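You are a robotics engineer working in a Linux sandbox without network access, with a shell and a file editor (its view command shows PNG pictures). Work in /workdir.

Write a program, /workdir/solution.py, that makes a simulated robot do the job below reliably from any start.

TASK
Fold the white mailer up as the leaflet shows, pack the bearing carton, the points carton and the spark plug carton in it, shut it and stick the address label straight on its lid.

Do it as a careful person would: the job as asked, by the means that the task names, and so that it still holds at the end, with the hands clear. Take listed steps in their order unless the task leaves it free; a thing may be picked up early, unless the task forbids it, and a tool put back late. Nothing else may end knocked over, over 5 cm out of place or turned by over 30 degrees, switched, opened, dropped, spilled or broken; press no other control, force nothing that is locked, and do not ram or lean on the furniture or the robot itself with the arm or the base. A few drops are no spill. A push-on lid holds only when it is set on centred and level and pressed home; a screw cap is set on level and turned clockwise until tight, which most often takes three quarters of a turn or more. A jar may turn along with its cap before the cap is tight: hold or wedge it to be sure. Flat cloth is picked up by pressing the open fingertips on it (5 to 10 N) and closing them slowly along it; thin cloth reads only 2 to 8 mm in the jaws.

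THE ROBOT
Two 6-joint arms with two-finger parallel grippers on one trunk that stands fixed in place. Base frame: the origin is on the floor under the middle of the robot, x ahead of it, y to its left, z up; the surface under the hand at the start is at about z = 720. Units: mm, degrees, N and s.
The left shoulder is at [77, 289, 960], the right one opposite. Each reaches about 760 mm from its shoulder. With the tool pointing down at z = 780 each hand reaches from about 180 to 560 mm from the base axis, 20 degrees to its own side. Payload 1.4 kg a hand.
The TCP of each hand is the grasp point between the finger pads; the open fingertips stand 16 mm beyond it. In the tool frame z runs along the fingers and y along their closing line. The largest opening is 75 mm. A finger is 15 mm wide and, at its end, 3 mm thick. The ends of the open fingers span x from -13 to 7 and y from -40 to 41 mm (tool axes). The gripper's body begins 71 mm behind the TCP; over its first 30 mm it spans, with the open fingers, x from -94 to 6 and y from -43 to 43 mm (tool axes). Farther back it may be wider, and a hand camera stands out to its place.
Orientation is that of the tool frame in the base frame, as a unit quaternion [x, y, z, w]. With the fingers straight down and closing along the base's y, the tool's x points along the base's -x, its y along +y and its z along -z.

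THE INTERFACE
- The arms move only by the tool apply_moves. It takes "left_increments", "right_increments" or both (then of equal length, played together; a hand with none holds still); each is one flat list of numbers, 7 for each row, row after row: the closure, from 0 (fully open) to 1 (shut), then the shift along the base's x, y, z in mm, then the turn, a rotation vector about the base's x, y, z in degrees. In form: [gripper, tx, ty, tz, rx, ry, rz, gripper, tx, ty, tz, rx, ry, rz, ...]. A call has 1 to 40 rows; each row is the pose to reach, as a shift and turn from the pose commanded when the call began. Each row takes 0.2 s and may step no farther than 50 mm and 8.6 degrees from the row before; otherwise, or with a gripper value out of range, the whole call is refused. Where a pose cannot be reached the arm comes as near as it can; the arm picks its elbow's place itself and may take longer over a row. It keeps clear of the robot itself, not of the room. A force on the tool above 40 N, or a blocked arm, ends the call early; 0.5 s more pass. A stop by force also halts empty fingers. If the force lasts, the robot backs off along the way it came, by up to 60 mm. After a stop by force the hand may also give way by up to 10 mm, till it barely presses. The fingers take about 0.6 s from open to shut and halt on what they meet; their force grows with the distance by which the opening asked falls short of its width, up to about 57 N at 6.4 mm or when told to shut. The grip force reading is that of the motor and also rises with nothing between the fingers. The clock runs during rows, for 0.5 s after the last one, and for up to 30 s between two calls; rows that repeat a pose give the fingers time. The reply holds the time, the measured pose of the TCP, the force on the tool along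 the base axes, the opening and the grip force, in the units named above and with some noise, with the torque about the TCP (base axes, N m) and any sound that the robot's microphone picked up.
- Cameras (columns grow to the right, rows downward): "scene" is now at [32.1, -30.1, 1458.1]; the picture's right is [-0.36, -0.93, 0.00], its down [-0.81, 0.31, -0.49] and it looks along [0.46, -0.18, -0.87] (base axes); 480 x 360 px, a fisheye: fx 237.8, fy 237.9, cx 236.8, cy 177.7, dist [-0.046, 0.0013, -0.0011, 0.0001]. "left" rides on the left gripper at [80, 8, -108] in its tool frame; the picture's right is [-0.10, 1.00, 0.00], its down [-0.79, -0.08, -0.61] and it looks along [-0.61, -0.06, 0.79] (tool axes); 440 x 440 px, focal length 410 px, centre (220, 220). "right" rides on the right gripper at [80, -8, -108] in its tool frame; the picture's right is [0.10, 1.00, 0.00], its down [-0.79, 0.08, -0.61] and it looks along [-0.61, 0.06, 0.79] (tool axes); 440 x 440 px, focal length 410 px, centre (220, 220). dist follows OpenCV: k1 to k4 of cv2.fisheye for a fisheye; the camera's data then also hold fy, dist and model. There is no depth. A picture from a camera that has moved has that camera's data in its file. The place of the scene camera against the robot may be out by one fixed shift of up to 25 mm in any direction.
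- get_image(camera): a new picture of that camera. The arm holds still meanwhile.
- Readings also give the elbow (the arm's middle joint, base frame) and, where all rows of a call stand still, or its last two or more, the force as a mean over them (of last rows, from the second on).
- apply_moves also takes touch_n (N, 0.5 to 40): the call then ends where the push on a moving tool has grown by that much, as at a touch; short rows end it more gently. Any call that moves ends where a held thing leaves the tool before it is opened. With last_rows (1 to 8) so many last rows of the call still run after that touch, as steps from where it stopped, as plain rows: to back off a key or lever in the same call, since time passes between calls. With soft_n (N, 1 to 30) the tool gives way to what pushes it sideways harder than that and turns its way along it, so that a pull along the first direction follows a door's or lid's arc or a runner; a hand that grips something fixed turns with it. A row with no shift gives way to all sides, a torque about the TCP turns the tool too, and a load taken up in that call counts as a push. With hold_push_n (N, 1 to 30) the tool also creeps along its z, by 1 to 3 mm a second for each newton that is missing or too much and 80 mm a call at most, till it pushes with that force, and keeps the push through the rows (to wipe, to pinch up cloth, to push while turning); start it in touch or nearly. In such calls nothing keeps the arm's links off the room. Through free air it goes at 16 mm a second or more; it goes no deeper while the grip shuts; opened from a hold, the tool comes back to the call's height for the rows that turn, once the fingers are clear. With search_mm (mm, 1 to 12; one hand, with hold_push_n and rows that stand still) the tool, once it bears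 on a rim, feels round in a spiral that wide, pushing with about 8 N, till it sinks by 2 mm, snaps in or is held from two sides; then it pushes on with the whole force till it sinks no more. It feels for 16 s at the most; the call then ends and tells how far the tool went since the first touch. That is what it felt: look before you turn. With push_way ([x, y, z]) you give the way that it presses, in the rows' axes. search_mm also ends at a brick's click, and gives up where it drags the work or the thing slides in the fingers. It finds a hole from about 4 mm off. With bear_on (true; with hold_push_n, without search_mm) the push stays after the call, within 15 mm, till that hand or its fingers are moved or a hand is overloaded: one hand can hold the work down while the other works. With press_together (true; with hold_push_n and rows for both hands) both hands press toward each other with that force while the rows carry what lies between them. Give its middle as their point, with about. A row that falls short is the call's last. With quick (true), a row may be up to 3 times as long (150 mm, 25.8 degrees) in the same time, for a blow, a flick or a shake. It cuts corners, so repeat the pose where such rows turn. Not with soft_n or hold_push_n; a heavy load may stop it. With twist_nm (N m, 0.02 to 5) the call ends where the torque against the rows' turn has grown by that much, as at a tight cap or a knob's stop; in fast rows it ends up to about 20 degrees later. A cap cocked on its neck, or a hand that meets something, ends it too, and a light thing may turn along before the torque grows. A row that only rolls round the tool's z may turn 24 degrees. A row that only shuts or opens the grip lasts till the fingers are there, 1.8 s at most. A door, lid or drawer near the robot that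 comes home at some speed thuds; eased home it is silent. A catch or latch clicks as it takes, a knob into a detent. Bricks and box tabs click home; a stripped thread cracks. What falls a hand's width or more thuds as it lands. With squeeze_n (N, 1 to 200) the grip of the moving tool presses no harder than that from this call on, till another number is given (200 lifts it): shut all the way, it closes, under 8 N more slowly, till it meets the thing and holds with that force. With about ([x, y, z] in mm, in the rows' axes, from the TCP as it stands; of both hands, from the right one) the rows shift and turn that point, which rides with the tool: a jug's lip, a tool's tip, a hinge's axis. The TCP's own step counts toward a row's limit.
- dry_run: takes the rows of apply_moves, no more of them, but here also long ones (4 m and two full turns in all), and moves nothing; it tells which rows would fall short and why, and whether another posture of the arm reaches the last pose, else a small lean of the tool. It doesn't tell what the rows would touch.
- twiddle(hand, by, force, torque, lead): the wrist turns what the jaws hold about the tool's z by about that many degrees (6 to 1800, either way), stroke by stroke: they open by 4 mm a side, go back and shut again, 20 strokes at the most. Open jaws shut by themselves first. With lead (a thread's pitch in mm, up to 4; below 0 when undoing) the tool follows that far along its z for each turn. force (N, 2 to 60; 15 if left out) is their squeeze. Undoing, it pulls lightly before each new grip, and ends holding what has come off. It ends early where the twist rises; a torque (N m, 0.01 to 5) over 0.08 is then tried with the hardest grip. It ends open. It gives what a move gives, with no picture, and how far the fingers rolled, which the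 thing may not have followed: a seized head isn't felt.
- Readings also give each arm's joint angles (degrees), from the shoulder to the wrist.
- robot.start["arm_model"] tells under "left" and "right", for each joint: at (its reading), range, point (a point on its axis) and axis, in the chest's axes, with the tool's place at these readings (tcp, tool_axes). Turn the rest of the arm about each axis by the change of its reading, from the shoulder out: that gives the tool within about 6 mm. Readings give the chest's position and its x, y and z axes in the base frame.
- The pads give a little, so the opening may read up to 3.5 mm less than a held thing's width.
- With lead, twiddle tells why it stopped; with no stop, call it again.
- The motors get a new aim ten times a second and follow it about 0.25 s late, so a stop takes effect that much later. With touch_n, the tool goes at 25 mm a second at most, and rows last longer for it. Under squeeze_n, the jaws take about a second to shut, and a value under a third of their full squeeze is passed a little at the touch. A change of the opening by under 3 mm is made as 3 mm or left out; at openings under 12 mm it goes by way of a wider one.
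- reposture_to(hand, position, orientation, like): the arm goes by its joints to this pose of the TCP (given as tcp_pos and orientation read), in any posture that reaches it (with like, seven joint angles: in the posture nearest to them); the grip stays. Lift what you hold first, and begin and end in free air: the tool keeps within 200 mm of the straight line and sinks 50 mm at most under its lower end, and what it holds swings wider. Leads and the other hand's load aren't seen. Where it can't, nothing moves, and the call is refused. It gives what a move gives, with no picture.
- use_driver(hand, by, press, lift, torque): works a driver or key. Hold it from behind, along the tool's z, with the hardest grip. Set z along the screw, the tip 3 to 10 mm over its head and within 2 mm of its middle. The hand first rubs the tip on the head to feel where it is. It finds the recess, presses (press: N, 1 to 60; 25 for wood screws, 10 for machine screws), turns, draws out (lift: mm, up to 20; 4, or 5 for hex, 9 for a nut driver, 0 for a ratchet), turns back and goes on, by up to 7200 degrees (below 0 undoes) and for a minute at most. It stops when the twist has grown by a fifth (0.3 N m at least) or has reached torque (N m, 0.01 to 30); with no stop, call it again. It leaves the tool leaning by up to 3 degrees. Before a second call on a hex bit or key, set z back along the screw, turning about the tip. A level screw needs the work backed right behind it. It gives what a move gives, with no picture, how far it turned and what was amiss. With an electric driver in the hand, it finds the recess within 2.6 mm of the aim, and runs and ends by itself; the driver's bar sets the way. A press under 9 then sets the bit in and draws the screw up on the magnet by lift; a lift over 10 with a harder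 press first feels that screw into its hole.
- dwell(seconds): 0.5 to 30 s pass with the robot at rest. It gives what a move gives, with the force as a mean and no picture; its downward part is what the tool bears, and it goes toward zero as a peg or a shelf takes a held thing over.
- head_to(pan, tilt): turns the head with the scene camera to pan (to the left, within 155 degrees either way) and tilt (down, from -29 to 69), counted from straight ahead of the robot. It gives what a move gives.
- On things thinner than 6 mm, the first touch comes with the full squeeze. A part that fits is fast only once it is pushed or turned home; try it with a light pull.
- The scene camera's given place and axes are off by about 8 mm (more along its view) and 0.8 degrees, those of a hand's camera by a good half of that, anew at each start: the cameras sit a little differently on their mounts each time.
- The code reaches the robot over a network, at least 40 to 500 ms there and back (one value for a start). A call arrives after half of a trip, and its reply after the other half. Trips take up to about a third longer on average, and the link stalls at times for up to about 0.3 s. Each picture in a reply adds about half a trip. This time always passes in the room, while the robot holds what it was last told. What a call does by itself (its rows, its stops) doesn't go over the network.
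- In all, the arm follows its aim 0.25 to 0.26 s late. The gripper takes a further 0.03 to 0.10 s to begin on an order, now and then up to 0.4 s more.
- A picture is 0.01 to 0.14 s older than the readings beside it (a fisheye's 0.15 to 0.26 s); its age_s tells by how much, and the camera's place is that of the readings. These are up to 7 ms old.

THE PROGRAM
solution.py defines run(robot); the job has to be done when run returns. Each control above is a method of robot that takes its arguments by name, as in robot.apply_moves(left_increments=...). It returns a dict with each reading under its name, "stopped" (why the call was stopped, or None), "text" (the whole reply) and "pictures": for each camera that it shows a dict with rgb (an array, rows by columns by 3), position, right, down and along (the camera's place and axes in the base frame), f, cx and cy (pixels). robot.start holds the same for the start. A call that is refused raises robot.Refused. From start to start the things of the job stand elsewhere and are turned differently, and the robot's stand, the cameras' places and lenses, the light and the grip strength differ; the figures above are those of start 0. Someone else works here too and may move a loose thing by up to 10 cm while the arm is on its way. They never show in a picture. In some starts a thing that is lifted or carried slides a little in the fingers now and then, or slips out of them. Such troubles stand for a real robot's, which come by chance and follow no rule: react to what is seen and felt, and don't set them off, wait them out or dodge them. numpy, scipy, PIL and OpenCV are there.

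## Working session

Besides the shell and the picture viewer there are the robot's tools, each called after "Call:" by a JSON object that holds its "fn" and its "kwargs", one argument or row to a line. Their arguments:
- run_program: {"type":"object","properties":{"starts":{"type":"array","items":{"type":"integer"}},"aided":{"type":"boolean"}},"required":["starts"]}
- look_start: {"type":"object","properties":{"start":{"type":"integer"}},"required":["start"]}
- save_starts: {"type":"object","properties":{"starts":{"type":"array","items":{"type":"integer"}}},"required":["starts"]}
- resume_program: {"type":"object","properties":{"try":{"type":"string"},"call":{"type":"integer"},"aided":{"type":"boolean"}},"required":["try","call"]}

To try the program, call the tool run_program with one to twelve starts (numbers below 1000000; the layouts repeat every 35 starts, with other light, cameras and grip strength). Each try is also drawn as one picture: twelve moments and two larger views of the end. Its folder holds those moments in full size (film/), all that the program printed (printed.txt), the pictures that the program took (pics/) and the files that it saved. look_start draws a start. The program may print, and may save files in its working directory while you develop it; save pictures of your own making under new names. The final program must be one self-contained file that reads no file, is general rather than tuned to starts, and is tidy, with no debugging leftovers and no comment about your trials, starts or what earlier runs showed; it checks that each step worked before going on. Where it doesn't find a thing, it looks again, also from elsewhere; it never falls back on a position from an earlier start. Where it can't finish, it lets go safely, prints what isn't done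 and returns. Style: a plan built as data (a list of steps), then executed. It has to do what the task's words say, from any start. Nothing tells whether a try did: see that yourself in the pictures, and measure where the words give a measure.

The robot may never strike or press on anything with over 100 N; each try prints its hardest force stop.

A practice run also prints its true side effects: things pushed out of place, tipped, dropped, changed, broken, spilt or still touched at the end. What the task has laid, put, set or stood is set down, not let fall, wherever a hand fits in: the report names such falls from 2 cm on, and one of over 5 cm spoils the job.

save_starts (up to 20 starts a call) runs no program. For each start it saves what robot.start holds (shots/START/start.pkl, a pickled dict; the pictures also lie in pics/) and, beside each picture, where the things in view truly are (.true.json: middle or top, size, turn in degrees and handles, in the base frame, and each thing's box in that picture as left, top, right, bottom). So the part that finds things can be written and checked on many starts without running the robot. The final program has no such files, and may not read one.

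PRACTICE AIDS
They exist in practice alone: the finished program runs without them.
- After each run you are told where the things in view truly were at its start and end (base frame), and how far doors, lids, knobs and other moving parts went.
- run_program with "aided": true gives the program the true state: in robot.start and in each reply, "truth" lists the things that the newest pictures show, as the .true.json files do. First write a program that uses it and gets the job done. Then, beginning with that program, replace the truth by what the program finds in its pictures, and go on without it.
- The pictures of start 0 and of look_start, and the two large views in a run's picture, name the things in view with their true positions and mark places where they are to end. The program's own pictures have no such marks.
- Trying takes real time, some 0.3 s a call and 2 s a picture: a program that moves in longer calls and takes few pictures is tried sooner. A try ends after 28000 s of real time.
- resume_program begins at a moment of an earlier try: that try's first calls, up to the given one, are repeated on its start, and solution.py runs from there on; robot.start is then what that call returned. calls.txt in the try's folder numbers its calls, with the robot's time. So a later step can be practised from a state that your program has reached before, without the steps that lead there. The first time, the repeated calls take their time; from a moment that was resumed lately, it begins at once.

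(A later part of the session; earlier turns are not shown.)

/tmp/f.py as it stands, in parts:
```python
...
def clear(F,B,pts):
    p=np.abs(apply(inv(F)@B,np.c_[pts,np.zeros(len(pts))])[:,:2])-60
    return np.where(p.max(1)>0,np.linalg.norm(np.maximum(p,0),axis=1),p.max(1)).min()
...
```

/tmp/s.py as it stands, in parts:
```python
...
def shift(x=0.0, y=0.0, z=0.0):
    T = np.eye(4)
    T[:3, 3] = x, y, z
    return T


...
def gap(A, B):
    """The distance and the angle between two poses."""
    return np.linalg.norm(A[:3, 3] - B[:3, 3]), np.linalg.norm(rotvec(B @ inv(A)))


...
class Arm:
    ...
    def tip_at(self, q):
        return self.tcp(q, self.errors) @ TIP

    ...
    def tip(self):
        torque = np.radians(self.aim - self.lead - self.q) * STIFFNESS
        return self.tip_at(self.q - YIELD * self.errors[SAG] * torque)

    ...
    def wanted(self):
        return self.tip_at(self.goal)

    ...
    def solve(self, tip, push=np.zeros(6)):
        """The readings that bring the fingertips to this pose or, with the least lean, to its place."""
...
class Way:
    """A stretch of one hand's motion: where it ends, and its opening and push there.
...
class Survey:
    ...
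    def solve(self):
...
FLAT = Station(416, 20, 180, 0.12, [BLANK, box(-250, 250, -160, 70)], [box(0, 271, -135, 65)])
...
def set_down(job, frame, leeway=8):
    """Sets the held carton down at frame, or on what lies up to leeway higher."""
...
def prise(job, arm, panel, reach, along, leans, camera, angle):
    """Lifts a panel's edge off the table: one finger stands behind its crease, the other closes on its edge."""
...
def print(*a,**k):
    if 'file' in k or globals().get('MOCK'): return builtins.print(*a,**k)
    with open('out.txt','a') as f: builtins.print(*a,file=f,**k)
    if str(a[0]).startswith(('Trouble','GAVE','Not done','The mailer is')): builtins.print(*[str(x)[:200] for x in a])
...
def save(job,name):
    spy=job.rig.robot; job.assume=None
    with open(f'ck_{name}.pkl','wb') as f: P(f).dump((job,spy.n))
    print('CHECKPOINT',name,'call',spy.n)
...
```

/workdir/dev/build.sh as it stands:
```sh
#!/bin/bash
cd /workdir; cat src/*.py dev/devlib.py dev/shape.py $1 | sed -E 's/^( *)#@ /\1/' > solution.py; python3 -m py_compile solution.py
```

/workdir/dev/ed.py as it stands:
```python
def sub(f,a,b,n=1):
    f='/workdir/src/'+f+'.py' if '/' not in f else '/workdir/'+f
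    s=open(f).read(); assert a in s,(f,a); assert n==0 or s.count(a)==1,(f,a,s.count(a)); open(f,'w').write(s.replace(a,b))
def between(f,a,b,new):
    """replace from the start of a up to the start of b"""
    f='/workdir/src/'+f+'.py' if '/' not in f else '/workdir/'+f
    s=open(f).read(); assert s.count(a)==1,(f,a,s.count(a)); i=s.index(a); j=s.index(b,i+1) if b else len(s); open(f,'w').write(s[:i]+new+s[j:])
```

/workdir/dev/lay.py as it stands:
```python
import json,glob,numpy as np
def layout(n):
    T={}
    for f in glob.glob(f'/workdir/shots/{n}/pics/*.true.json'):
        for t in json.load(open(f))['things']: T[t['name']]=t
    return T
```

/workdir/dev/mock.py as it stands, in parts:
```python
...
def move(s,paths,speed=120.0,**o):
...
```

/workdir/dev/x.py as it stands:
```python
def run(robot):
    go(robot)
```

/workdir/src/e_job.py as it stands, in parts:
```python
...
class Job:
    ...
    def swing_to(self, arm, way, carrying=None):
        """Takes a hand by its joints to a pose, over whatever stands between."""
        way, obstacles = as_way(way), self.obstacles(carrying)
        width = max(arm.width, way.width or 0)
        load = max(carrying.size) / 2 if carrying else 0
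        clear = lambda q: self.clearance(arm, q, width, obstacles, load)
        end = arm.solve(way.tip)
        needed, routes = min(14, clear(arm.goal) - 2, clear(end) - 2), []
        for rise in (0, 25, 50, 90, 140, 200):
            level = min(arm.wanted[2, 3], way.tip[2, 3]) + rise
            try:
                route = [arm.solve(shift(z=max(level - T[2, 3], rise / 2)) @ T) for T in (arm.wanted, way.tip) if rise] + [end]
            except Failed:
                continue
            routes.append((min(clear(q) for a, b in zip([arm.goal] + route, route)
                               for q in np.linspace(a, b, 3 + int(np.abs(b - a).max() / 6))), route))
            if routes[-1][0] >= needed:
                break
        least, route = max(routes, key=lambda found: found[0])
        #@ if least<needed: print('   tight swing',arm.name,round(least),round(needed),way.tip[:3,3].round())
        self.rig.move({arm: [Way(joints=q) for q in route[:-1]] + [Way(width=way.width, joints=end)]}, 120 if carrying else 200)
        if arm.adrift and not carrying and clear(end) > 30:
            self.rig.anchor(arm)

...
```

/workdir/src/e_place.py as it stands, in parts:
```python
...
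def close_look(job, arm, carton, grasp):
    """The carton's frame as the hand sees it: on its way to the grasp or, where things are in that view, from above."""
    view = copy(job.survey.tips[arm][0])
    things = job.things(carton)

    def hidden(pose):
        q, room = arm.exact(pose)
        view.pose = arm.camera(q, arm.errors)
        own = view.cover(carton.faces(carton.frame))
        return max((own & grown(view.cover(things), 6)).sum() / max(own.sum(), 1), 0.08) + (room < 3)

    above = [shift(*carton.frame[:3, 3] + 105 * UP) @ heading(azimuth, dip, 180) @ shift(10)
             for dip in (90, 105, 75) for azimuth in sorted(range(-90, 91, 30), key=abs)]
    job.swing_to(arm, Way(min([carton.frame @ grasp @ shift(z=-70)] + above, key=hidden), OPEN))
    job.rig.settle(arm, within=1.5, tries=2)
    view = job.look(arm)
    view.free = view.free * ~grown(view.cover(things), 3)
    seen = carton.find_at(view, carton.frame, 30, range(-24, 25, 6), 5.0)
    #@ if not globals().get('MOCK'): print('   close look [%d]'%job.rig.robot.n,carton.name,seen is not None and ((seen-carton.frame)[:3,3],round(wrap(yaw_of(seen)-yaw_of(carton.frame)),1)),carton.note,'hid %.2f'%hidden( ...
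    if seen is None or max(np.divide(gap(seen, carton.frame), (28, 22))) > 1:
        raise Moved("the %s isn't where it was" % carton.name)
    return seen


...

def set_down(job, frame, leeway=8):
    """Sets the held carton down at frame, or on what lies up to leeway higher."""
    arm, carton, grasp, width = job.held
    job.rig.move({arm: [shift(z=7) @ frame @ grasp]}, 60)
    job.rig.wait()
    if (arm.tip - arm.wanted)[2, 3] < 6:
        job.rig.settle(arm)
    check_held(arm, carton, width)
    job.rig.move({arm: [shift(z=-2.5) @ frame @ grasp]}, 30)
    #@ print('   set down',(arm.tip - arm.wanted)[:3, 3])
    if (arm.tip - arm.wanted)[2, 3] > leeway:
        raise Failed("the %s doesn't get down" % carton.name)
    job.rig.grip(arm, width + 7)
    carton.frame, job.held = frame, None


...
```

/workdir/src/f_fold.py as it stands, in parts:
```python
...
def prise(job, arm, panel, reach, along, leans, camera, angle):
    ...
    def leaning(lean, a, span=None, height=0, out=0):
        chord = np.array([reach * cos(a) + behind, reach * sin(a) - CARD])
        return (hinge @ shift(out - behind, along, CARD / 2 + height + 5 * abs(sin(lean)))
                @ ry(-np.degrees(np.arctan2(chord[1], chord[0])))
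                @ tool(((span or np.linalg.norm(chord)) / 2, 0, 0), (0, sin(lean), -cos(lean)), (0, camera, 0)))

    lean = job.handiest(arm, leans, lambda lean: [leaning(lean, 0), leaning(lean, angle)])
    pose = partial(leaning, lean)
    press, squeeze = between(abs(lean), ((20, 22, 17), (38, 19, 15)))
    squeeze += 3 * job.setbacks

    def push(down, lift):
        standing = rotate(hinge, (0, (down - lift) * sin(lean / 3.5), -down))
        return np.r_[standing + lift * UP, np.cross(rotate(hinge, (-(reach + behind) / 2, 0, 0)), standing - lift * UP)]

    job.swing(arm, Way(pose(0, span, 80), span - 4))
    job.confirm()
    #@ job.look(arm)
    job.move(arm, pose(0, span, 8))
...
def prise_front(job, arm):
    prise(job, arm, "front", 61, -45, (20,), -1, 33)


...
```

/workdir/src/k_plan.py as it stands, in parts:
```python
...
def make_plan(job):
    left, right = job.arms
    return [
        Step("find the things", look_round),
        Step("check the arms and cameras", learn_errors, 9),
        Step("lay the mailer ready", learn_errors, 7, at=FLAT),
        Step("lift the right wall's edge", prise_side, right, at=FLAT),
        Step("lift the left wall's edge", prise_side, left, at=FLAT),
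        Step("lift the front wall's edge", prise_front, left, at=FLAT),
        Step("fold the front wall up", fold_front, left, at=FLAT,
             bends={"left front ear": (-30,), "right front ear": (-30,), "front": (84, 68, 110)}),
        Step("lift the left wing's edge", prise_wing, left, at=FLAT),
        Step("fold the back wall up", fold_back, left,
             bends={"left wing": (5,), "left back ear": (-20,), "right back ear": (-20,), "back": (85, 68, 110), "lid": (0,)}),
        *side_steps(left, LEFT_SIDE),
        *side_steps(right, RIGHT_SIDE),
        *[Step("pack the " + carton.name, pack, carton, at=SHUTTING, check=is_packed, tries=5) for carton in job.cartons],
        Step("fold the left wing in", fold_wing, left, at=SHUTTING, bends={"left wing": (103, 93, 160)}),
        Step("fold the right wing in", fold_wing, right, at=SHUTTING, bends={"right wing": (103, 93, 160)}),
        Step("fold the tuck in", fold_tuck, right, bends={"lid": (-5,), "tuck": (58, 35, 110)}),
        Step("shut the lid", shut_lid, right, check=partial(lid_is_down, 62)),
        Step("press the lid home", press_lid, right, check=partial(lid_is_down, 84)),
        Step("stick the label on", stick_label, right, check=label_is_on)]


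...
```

```bash
cd /workdir/dev; python3 - <<'E'
from ed import *
sub('f_fold','''    press, squeeze = between(abs(lean), ((20, 22, 17), (38, 19, 15)))
    squeeze += 3 * job.setbacks
''','''    press, squeeze = between(abs(lean), ((0, 29, 28), (20, 22, 17), (38, 19, 15)))
    squeeze += 3 * (job.setbacks % 2)
''')
sub('f_fold','''prise(job, arm, "front", 61, -45, (20,), -1, 33)''','''prise(job, arm, "front", 61, -45, (0,), -1, 33)''')
sub('e_place','range(-24, 25, 6), 5.0)','range(-24, 25, 6), 0.5)')
sub('e_place','def set_down(job, frame, leeway=8):','def set_down(job, frame, leeway=14):')
sub('k_plan','''prise_side, right, at=FLAT)''','''prise_side, right, at=FLAT, tries=5)''')
sub('k_plan','''prise_side, left, at=FLAT)''','''prise_side, left, at=FLAT, tries=5)''')
sub('k_plan','''prise_front, left, at=FLAT)''','''prise_front, left, at=FLAT, tries=5)''')
sub('k_plan','''prise_wing, left, at=FLAT)''','''prise_wing, left, at=FLAT, tries=5)''')
between('e_job','''        needed, routes = min(14, clear(arm.goal)''','''        self.rig.move({arm: [Way(joints=q) for q in route[:-1]]''','''        ends, routes = [(arm.tip_at(q), clear(q)) for q in (arm.goal, end)], []
        needed = lambda q: min(16, *(room - 3 + 0.25 * gap(arm.tip_at(q), T)[0] for T, room in ends))
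        for rise in (0, 25, 50, 90, 140, 200):
            level = min(arm.wanted[2, 3], way.tip[2, 3]) + rise
            try:
                route = [arm.solve(shift(z=max(level - T[2, 3], rise / 2)) @ T) for T in (arm.wanted, way.tip) if rise] + [end]
            except Failed:
                continue
            routes.append((min(clear(q) - needed(q) for a, b in zip([arm.goal] + route, route)
                               for q in np.linspace(a, b, 3 + int(np.abs(b - a).max() / 6))), route))
            if routes[-1][0] >= 0:
                break
        spare, route = max(routes, key=lambda found: found[0] - len(found[1]) * 0.1)
        #@ if spare<0: print('   tight swing',arm.name,round(spare),way.tip[:3,3].round(),[round(e[1]) for e in ends])
''')
E
cat /tmp/cart.py; cat /workdir/dev/mock.py; sed -n '/^class Carton/,/^def find_label/p' /workdir/src/c_see.py; sed -n '/^def feeder_faces/,/^def fit_mailer/p' /workdir/src/c_see.py
```

```text
import sys; sys.argv=['x','24']
src=open('/workdir/dev/mock.py').read(); head,main=src.split('#MAIN'); exec(head)
setup=main.split("for n in eval('['+sys.argv[1]+']'):\n")[1].split("    job.park()")[0]
import textwrap
for n in range(35):
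    exec(textwrap.dedent(setup)); job.park(); job.frame=SHUTTING.place(job); job.angles={**TRAY}; out=[]
    for carton in job.cartons:
        obstacles=job.obstacles(carton); p=packing_hand(job,carton,carton.frame,obstacles)[2]
        if distance_to(round_mailer(job))(laid(carton.frame,rectangle(*carton.size[:2]))).min()<14: continue
        if p<8:
            b=max((reach_of(job,arm,carton.frame@g,w,obstacles),dip,w) for arm,turn,dip,roll,ahead in product(job.arms,range(0,360,90),(90,70,55,45),(0,180),(0,-0.25)) for g,w in [carton.grasp(dip,ahead,turn,roll)] if w<65)
            if b[0]<12 or p>3: out.append('%s %s pack %.0f aside %.0f dip %d'%(carton.name[:5],carton.frame[:2,3],p,b[0],b[1]))
    if out: print(n,*out,sep=' | ')
"""offline run of the plan with an ideal robot and ideal sight: mock.py layouts [first last] ; V=1 for clearances"""
import sys,os,time,numpy as np
sys.path.insert(0,'/workdir/dev'); os.makedirs('/tmp/mock',exist_ok=True); os.chdir('/tmp/mock')
from lay import layout
G={'__name__':'sol'}; exec(compile(open(os.environ.get('SOL','/workdir/solution.py')).read(),'solution.py','exec'),G); globals().update({k:v for k,v in G.items() if not k.startswith('__') and k!='print'})
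G['MOCK']=True; V=int(os.environ.get('V',0))
def call(s,control,**a):
    for arm in s.arms: arm.q=arm.goal.copy(); arm.opening=arm.width or (60 if any(f.name=="prise" for f in __import__("traceback").extract_stack()) else 0)
    s.heard+='click'; return {'stopped':None}
Rig.call=call; Rig.wait=lambda s,seconds=0:None; Rig.settle=lambda s,*a,**k:None
G['brief']=G['show']=G['save']=G['check_held']=G['log_view']=lambda *a,**k:None
Job.look=lambda s,arm=None:type('V',(),dict(foreign=None,light=0,free=1,cover=lambda s,f:np.zeros((9,9))))(); G['is_white']=lambda *a:False; Carton.find_at=lambda s,v,f,*a:f; Job.locate=lambda s,*a,**k:None; Job.calibrate=lambda s,n:None; Job.map_table=lambda s:None; Job.sight_blank=lambda s:(s.frame,0)
Job.fit=lambda s,v,f,u:(f,{'lid':90},1); Job.find=lambda s,finder,what:s.label if what=='label' else finder.__self__.frame
Carton.find=lambda s,v,w:s.frame; Carton.note=0; G['fit_place']=lambda v,i,f,frame,rise=0:(frame,1); G['seek']=lambda v,p,f,*a:f; G['label_is_on']=lambda *a:True; Carton.coloured=lambda *a:(1,0)
def links(side,q):
    P=chain(side,q)[1]
    return np.vstack([np.linspace(P[2],P[3],16),np.linspace(P[3],P[4],5)])
def cloud(side,q,w,fingers):
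    p,n=hand_cloud(side,w); keep=np.ones(len(p),bool) if fingers else ~np.isin(n,('f1','f2'))
    return apply(chain(side,q)[0],p[keep]),n[keep]
def hgap(qa,wa,qb,wb,fingers):
    if np.linalg.norm((chain(1,qa)[0]-chain(-1,qb)[0])[:3,3])>480: return 999,''
    a,na=cloud(1,qa,wa,fingers); b,nb=cloud(-1,qb,wb,fingers); la,lb=links(1,qa),links(-1,qb); ta,tb=cKDTree(a),cKDTree(b)
    d,i=ta.query(b,distance_upper_bound=120); j=d.argmin(); out=[(d[j],na[min(i[j],len(a)-1)]+'/'+nb[j])]
    d,i=ta.query(lb); out.append((d.min()-35,na[i[d.argmin()]]+'/link')); d,i=tb.query(la); out.append((d.min()-35,'link/'+nb[i[d.argmin()]]))
    out.append((cKDTree(la).query(lb)[0].min()-70,'link/link'))
    return min(out)
_send=Rig.send; _move=G['_rmove']
BL=[]
def move(s,paths,speed=120.0,**o):
    BL.clear()
    before={arm:(arm.goal,arm.aim,arm.width) for arm in s.arms}; sent={}; n0=len(LEANS); trace={arm:[] for arm in s.arms}; give=Arm.give
    def g(arm,q,f):
        if sys._getframe(1).f_code.co_name=='move': trace[arm].append(q); BL.append((round(40+6*max(1.3*np.linalg.norm(f[:3])-1.5,0)-12-gap(chain(arm.side,q)[0],chain(arm.side,q+give(arm,q,1.3*f))[0])[0]),arm.name[0],round(np.linalg.norm(f[:3]),1)))
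        return give(arm,q,f)
    Arm.give=g; Rig.send=lambda s,aims,**o:sent.update(aims)
    try: _move(s,paths,speed,**o)
    finally: Arm.give=give; Rig.send=_send
    n=max(map(len,sent.values())); job=JOBS[0]; notes={}; gc=gw=gm=(999,'')
    things=[(c.name[:5],cKDTree(face_points(c.faces(c.frame),5))) for c in job.cartons]+[('feeder',cKDTree(face_points(feeder_faces(job.label),6)))]
    for k in sorted(set(range(0,n,max(1,n//int(os.environ.get("N",6)))))|{n-1}) if V else ():
        st=[(trace[a][k],*sent[a][k]) if a in sent else before[a] for a in s.arms]
        true=[x[0]+a.bent(x[0],a.errors) for a,x in zip(s.arms,st)]
        gc=min(gc,hgap(st[0][1],st[0][2],st[1][1],st[1][2],False)); gw=min(gw,hgap(true[0],st[0][2],true[1],st[1][2],True))
        if len(sent)==1:
            i=int(s.left in sent); gm=min(gm,(*hgap(st[0][i],st[0][2],st[1][1-i],st[1][2],False),k,n))
        for a,x in zip(s.arms,st):
            if a not in sent: continue
            dq=np.abs(x[1]-x[0]).max()
            if dq>11: notes[a.name[0]+' LOAD']=min(notes.get(a.name[0]+' LOAD',(99,)),(-dq,''))
            p=apply(a.tip_at(x[0])@inv(TIP),hand_cloud(a.side,x[2])[0][::3])
            for nm,tree in things:
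                d=tree.query(p,distance_upper_bound=9)[0].min()
                if d<8 and not any(f.name in('pick','set_down','pack','move_aside','put_down') and getattr(sys._getframe(i).f_locals.get('carton'),'name','')[:5]==nm for i,f in enumerate(__import__('traceback').extract_stack()[::-1])): notes[a.name[0]+' '+nm]=min(notes.get(a.name[0]+' '+nm,(99,)),(d,''))
            ang=getattr(job,'assume',None)
            if ang is not None and V>1:
                for c in clearances(a.side,a.tip_at(x[0]),x[2],ang((k+1)/n) if callable(ang) else ang,job.frame,near=6):
                    key,_,v=c.partition('='); key,_,at=key.partition('@'); key=a.name[0]+' '+key
                    if 'ROOM' not in key: notes[key]=min(notes.get(key,(99,)),(float(v.split()[0]) if v else 0,at))
    for a in sent: a.aim,a.width=sent[a][-1]
    call(s,'')
    t=' '.join((['MIX %.0f %s %d/%d'%gm] if gm[0]<30 else [])+['cmd %.0f %s'%gc]*int(gc[0]<25)+['true %.0f %s'%gw]*int(gw[0]<15)+['[%s%s %.0f]'%(k,'@'+v[1] if v[1] else '',v[0]) for k,v in notes.items()])
    lean=max(LEANS[n0:],key=lambda l:l[1],default=('',0))
    if lean[1]>(5 if V else 10): t+=' lean %s %.0f'%lean
    if min(BL)[0]<8: t+=' BLOCK %d %s %s'%min(BL)
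    if t: print('    %s:'%'/'.join('%s%d'%(f.name[:9],f.lineno) for f in __import__('traceback').extract_stack()[-4:] if f.filename=='solution.py' and f.name not in ('move','follow','swing','draw_back','swing_to')),t)
Rig.follow=lambda s,paths,most=6,speed=80,**o:move(s,paths,speed,**o)
Rig.move=move
_drag=drag; _shove=shove
def drag(job,T): print('    drag',T[:2,3].round(),round(yaw_of(T))); _drag(job,T)
def shove(job,a,T): print('    shove',a.name,T[:2,3].round(),round(yaw_of(T))); _shove(job,a,T)
G['drag']=drag; G['shove']=shove
#MAIN
first,last=map(int,sys.argv[2:4]) if len(sys.argv)>3 else (0,99)
for n in eval('['+sys.argv[1]+']'):
    class R: start=pickle.load(open(f'/workdir/shots/{n}/start.pkl','rb')); Refused=KeyError
    job=Job(Spy(R())); JOBS[:]=[job]; T=layout(n); t0=time.time()
    fr=lambda name,d,turn=0:on_table(*T[name]['centre'][:2],T[name]['yaw']+turn) if name in T else on_table(*d)
    job.frame=fr('white mailer',None); job.label=shift(z=75)@fr('address label',(560,-330,0),90)
    for c,d,turn in zip(job.cartons,((585,336,10),(520,-200,0),(600,420,0)),(0,90,0)): c.frame=fr(c.name,d,turn)
    edge=min([300]+[c.frame[0,3]-38 for c in job.cartons]+[job.frame[0,3]-110])
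    job.table=(GRID[...,0]>edge)&(GRID[...,0]<1000)&(np.abs(GRID[...,1]-job.frame[1,3])<600)
    ex,e0,e1={27:(850,-150,250),16:(810,-200,200),17:(840,-200,200),15:(800,-300,130),6:(715,-90,380),12:(700,-230,200),13:(690,-220,130),14:(650,-250,130),20:(705,-70,360),25:(720,-100,300),11:(735,-200,250),33:(735,-100,300),23:(745,-150,250),10:(735,-200,280),32:(735,-100,300)}.get(n,(765,-300,300)); job.tall=(GRID[...,0]>ex)&(GRID[...,0]<950)&(GRID[...,1]>e0)&(GRID[...,1]<e1)
    job.clutter=footprint(laid(*f) for f in feeder_faces(job.label)+label_faces(job.label))|job.tall
    job.survey.tips={a:(View(R.start['pictures'][a.name]),0) for a in job.arms}
    job.park(); print('#### layout',n,[(round(P[0,3]),round(P[1,3]),round(yaw_of(P))) for s in STATIONS for P in [s.place(job)]])
    for k,step in enumerate(make_plan(job)):
        if k>last: break
        job.assume=dict(job.angles)
        if k<first:
            job.angles.update({3:{"right inner":19},4:{"left inner":19},5:{"front":11},7:{"left wing":14},9:{"left front ear":92,"left back ear":92},11:{"right front ear":92,"right back ear":92}}.get(k,{}))
            if step.at: job.frame=step.at.place(job)
            if k==2:
                for c,p in zip(job.cartons,((500,480,20),(340,-420,-20),(370,480,20))): c.frame=on_table(*p)
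            if step.action is pack: job.cartons.remove(step.arguments[0])
            job.angles.update({m:u[0] for m,u in step.bends.items()}); continue
        if V: print('  ==',k,step.title)
        LOADS.clear()
        try: step.do(job); os.environ.get('L') and print('  load',k,step.title,[max([l[1:] for l in LOADS if l[0]==n],default=0) for n in ('left','right')])
        except Failed as e: print('  FAILED',k,step.title,e,[(f.name,f.lineno) for f in __import__('traceback').extract_tb(e.__traceback__)][2:-1]); job.assume=None; let_go(job); job.angles.update({m:u[0] for m,u in step.bends.items()})
    print('   %.0f s'%(time.time()-t0))
class Carton:
    """One of the things to pack: its size, the test of its colour, its place in the mailer, and how it is held for that."""

    def __init__(self, name, size, colour, slot, dip, ahead):
        self.name, self.size, self.colour, self.slot = name, size, colour, slot
        self.frame = None           # its x runs along the faces that are gripped for packing
        self.packing_grasp = self.grasp(dip, ahead)

    def grasp(self, dip, ahead, turn=0, roll=180):
        """The fingertips' pose in the carton's frame, a share of its length ahead of its middle, and its width there."""
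        length, width = np.roll(self.size[:2], turn // 90)
        return rz(turn) @ shift(ahead * length, 0, self.size[2] / 2 - 1) @ heading(0, dip, roll), width

    def like_turns(self):
        """The turns that leave the carton's shape as it is."""
        return range(0, 360, 90 if self.size[0] == self.size[1] else 180)

    def faces(self, frame):
        return cuboid(frame, self.size)

    def coloured(self, view, where):
        """How much of this carton's colour shows at its best place among some cells of the map, and that place."""
        colour = self.colour(view) * view.free * (view.light > 0.2)
        return peak(blur(view.plan(colour, self.size[2]), 2.5) * where)

    def find(self, view, where):
        """The carton's frame on the table, or None."""
        score, place = self.coloured(view, where)
        return self.find_at(view, on_table(*place[:2], 0), max(self.size) / 2 + 8, range(0, 180, 10)) if score > 0.12 else None

    def find_at(self, view, frame, reach, yaws, rise=0.01):
        """The carton's frame if it lies within some reach and turn of the given one, or None."""
        frame, share = fit_place(view, view.foreign, self.faces, seek(view, [(view.foreign, self.faces)], frame, reach, yaws, 2.5), rise)
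        place = view.cover(self.faces(frame)) * view.free
        #@ self.note=round(share,2),round(float((place * self.colour(view)).sum()/max(place.sum(),1)),2)
        return frame if share > 0.5 and (place * self.colour(view)).sum() > 0.1 * place.sum() else None


def is_blue(view):
    return view.blue - view.red > 1.05


def is_red(view):
    return view.red > 0.27


def is_yellow(view):
    return (view.blue < -0.3) & (view.red < 0.15)


def list_cartons():
    return [Carton("bearing carton", (52, 52, 18), is_blue, (-22, 28), 48, -0.1),
            Carton("points carton", (40, 60, 20), is_red, (-22, -26), 65, 0.18),
            Carton("spark plug carton", (88, 24, 24), is_yellow, (41, 2), 58, 0)]


def find_label(view, where):
def feeder_faces(frame):
    return cuboid(frame @ shift(37.5, 0, -FEEDER[2]), FEEDER)


def find_blank(view):
    """The flat blank's frame from a scene picture, and the share of its outline that is seen there."""
    plan = view.plan(np.clip(4 * view.card - 1, 0, 1))
    half, best = 66, (-np.inf,)
    for yaw in range(-180, 180, 4):
        inside = np.zeros((2 * half + 1,) * 2, np.float32)
        corners = np.array(BLANK) @ rz(yaw)[:2, :2].T / PITCH + half
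        cv2.fillPoly(inside, [np.round(corners * 8).astype(np.int32)], 1.0, shift=3)
        score, place = peak(cv2.filter2D(plan, -1, blur(inside, 0.8) - blur(inside, 3), borderType=cv2.BORDER_CONSTANT))
        best = max(best, (score, *place[:2], yaw))
    frame = fit_place(view, view.card, blank_faces, on_table(*best[1:]))[0]
    return frame, fit_place(view, view.card, blank_faces, frame, 25.0)[1]


def match_blank(view, frame, search):
    """Where the blank seems to lie for this view's camera pose: its frame, the information on it, the share seen."""
    pivot = view.pose[:3, 3] + view.pose[:3, 2] * (TABLE - view.pose[2, 3]) / min(view.pose[2, 2], -0.5)
    pivot, rest = shift(*pivot), shift(*-pivot) @ frame
    pivot = seek(view, [(np.clip(3 * view.card - 0.5, 0, 1), lambda T: blank_faces(T @ rest))], pivot, search,
                 np.arange(-int(search / 7.5), int(search / 7.5) + 1) * 1.5, 3.0)
    x, _, _ = fit_shape(view, view.card, lambda x: blank_faces(pivot @ nudge(x) @ rest), np.zeros(6), (50, 50, 30, 8, 8, 8),
                        (4, 3, 3, 2, 2) if view.fisheye else (14, 10, 7, 5, 3, 2, 2))
    frame = pivot @ nudge(x) @ rest
    _, information, share = fit_shape(view, view.card, lambda x: blank_faces(frame @ nudge(x)), np.zeros(6), np.ones(6), (2,))
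    return frame, information, share


def find_table(view):
    """The cells of the map that belong to the table."""
    bare = grown(view.plan(view.foreign < 0.45) > 0.5, -3)
    _, labels, sizes, _ = cv2.connectedComponentsWithStats(bare.astype(np.uint8))
    parts = [k for k in range(1, len(sizes)) if sizes[k, 4] > 600 and 150 < GRID[labels == k][:, 0].mean() < 850]
    hull = cv2.convexHull(np.argwhere(np.isin(labels, parts))[:, ::-1].astype(np.int32))
    return grown(cv2.fillConvexPoly(np.zeros(bare.shape, np.uint8), hull, 1), 3)


class Carton:
    """One of the things to pack: its size, the test of its colour, its place in the mailer, and how it is held for that."""

    def __init__(self, name, size, colour, slot, dip, ahead):
        self.name, self.size, self.colour, self.slot = name, size, colour, slot
        self.frame = None           # its x runs along the faces that are gripped for packing
        self.packing_grasp = self.grasp(dip, ahead)

    def grasp(self, dip, ahead, turn=0, roll=180):
        """The fingertips' pose in the carton's frame, a share of its length ahead of its middle, and its width there."""
        length, width = np.roll(self.size[:2], turn // 90)
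        return rz(turn) @ shift(ahead * length, 0, self.size[2] / 2 - 1) @ heading(0, dip, roll), width

    def like_turns(self):
        """The turns that leave the carton's shape as it is."""
        return range(0, 360, 90 if self.size[0] == self.size[1] else 180)

    def faces(self, frame):
        return cuboid(frame, self.size)

    def coloured(self, view, where):
        """How much of this carton's colour shows at its best place among some cells of the map, and that place."""
        colour = self.colour(view) * view.free * (view.light > 0.2)
        return peak(blur(view.plan(colour, self.size[2]), 2.5) * where)

    def find(self, view, where):
        """The carton's frame on the table, or None."""
        score, place = self.coloured(view, where)
        return self.find_at(view, on_table(*place[:2], 0), max(self.size) / 2 + 8, range(0, 180, 10)) if score > 0.12 else None

    def find_at(self, view, frame, reach, yaws, rise=0.01):
        """The carton's frame if it lies within some reach and turn of the given one, or None."""
        frame, share = fit_place(view, view.foreign, self.faces, seek(view, [(view.foreign, self.faces)], frame, reach, yaws, 2.5), rise)
        place = view.cover(self.faces(frame)) * view.free
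        #@ self.note=round(share,2),round(float((place * self.colour(view)).sum()/max(place.sum(),1)),2)
        return frame if share > 0.5 and (place * self.colour(view)).sum() > 0.1 * place.sum() else None


def is_blue(view):
    return view.blue - view.red > 1.05


def is_red(view):
    return view.red > 0.27


def is_yellow(view):
    return (view.blue < -0.3) & (view.red < 0.15)


def list_cartons():
    return [Carton("bearing carton", (52, 52, 18), is_blue, (-22, 28), 48, -0.1),
            Carton("points carton", (40, 60, 20), is_red, (-22, -26), 65, 0.18),
            Carton("spark plug carton", (88, 24, 24), is_yellow, (41, 2), 58, 0)]


def find_label(view, where):
    """The frame of the label on its feeder, or None."""
    grey = (view.blue - view.red > 0.4) * view.free
    white, dark = (view.plan(grey * shade, FEEDER[2]) * where for shade in (view.light > 1.5, view.light < 1.2))
    score, place = peak((blur(white, 4) - blur(white, 14)) * blur(dark, 10))
    #@ NOTE[:]=score,
    if score < 0.08:
        return None
    light = np.minimum(view.light / 2.2, 1)
    frame = seek(view, [(light, label_faces), (view.foreign, feeder_faces)], shift(*place[:2], TABLE + FEEDER[2]), 24,
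                 range(-90, 91, 6), 3.0)
    frame, share = fit_place(view, light, label_faces, frame)
    #@ NOTE[:]=score,share
    return frame if share > (0.3 if view.fisheye else 0.75) else None


def mailer_faces(frame, angles):
    poses = {name: frame @ folded(name, angles) for name in PANELS}
    return [(poses[name] @ shift(z=z), PANELS[name][3]) for name in PANELS for z in (0, CARD)]


def best_angle(view, frame, angles, name, tried):
    """Of some angles of a crease, the one at which the mailer best covers the card that is seen."""
    card = np.interp(view.blue - view.red, (0, 0.63, 0.95, 1.2), (0, 1, 1, 0)) * (view.light > 0.75)
    evidence = (card - 0.55) * view.free
    scores = [(view.cover(mailer_faces(frame, {**angles, name: a})) * evidence).sum() - 0.05 * abs(a - angles.get(name, 0))
              for a in tried]
    return tried[int(np.argmax(scores))]


def fit_mailer(view, frame, angles, spreads):
```

```bash
cd /workdir; dev/build.sh dev/x.py; cd dev; timeout 550 python3 -u /tmp/cart.py; python3 - <<'E'
from lay import layout
for n in (11,23,15,17,27):
    T=layout(n); print(n,{k[:6]:([round(x) for x in v['centre']],round(v['yaw'])) for k,v in T.items()})
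E
ls /workdir/shots/11/pics
```

```text
0 | spark [368. 302.] pack 5 aside 24 dip 90
5 | beari [378. 324.] pack 8 aside 21 dip 90
10 | spark [269. 331.] pack 6 aside 24 dip 70
11 | point [ 315. -310.] pack -14 aside 2 dip 45
15 | beari [687. 134.] pack -6 aside -4 dip 45
17 | beari [676. 241.] pack -11 aside -3 dip 45 | point [ 573. -191.] pack -12 aside 1 dip 55
20 | point [ 258. -214.] pack 8 aside 21 dip 70
21 | point [ 482. -301.] pack 5 aside 21 dip 55
23 | point [ 249. -391.] pack -3 aside 2 dip 90
27 | point [ 340. -329.] pack 7 aside 20 dip 55 | spark [720. 284.] pack -66 aside -15 dip 55
31 | point [ 520. -200.] pack -9 aside 10 dip 90
000_left.json
000_left.png
000_left.true.json
000_right.json
000_right.png
000_right.true.json
000_scene.json
000_scene.png
000_scene.true.jsonTraceback (most recent call last):
  File "<stdin>", line 3, in <module>
KeyError: 'centre'
```

```bash
cd /workdir/dev; cat lay.py; python3 - <<'E'
from lay import layout
for n in (11,23,15,17,27,31):
    T=layout(n); print(n,{k[:9]:([round(x) for x in v['centre']],round(v.get('yaw',0))) for k,v in T.items() if 'centre' in v})
from PIL import Image
im=Image.new('RGB',(1440,720))
for i,n in enumerate((11,23,15,17,27,31)):
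    im.paste(Image.open(f'/workdir/shots/{n}/pics/000_scene.png'),(480*(i%3),360*(i//3)))
im.save('/workdir/v/a.png')
E
ls /workdir/runs | tail -40 | tr '\n' ' '
```

```text
import json,glob,numpy as np
def layout(n):
    T={}
    for f in glob.glob(f'/workdir/shots/{n}/pics/*.true.json'):
        for t in json.load(open(f))['things']: T[t['name']]=t
    return T
11 {'white mai': ([283, 2, 721], 0), 'bearing c': ([428, 300, 729], 72), 'points ca': ([315, -310, 730], 5), 'spark plu': ([335, 475, 732], -131), 'address l': ([400, -284, 795], -87), 'label fee': ([438, -282, 757], -87)}
23 {'white mai': ([438, -148, 721], 0), 'bearing c': ([459, 245, 729], 159), 'points ca': ([249, -391, 730], 151), 'spark plu': ([448, 362, 732], -12), 'address l': ([352, -346, 795], -59), 'label fee': ([385, -326, 757], -59)}
15 {'white mai': ([329, 144, 721], 0), 'bearing c': ([687, 134, 729], 5), 'points ca': ([349, -274, 730], 176), 'spark plu': ([585, 192, 732], 161), 'address l': ([531, -385, 795], -126)}
17 {'white mai': ([536, 299, 721], 0), 'bearing c': ([676, 241, 729], 115), 'points ca': ([573, -191, 730], 141), 'spark plu': ([626, 393, 732], 44), 'address l': ([649, -233, 795], -92)}
27 {'white mai': ([532, -152, 721], 0), 'bearing c': ([529, 338, 729], -27), 'points ca': ([340, -329, 730], -49), 'spark plu': ([720, 284, 732], 49), 'address l': ([447, -333, 795], -115)}
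31 {'white mai': ([464, 25, 721], 0), 'bearing c': ([583, 279, 729], 85), 'spark plu': ([424, 270, 732], -91), 'address l': ([446, -386, 795], -100)}
098_start1 098_start10 098_start12 098_start13 098_start15 098_start16 098_start2 098_start22 098_start4 098_start5 098_start7 098_start9 099_start1 100_start4 101_start2 102_start15 103_start10 103_start22 103_start23 103_start24 103_start26 103_start28 103_start29 103_start30 103_start31 103_start32 103_start33 103_start34 104_start10 104_start11 104_start19 104_start22 104_start23 104_start26 104_start28 104_start29 104_start30 104_start31 104_start32 104_start34 
```

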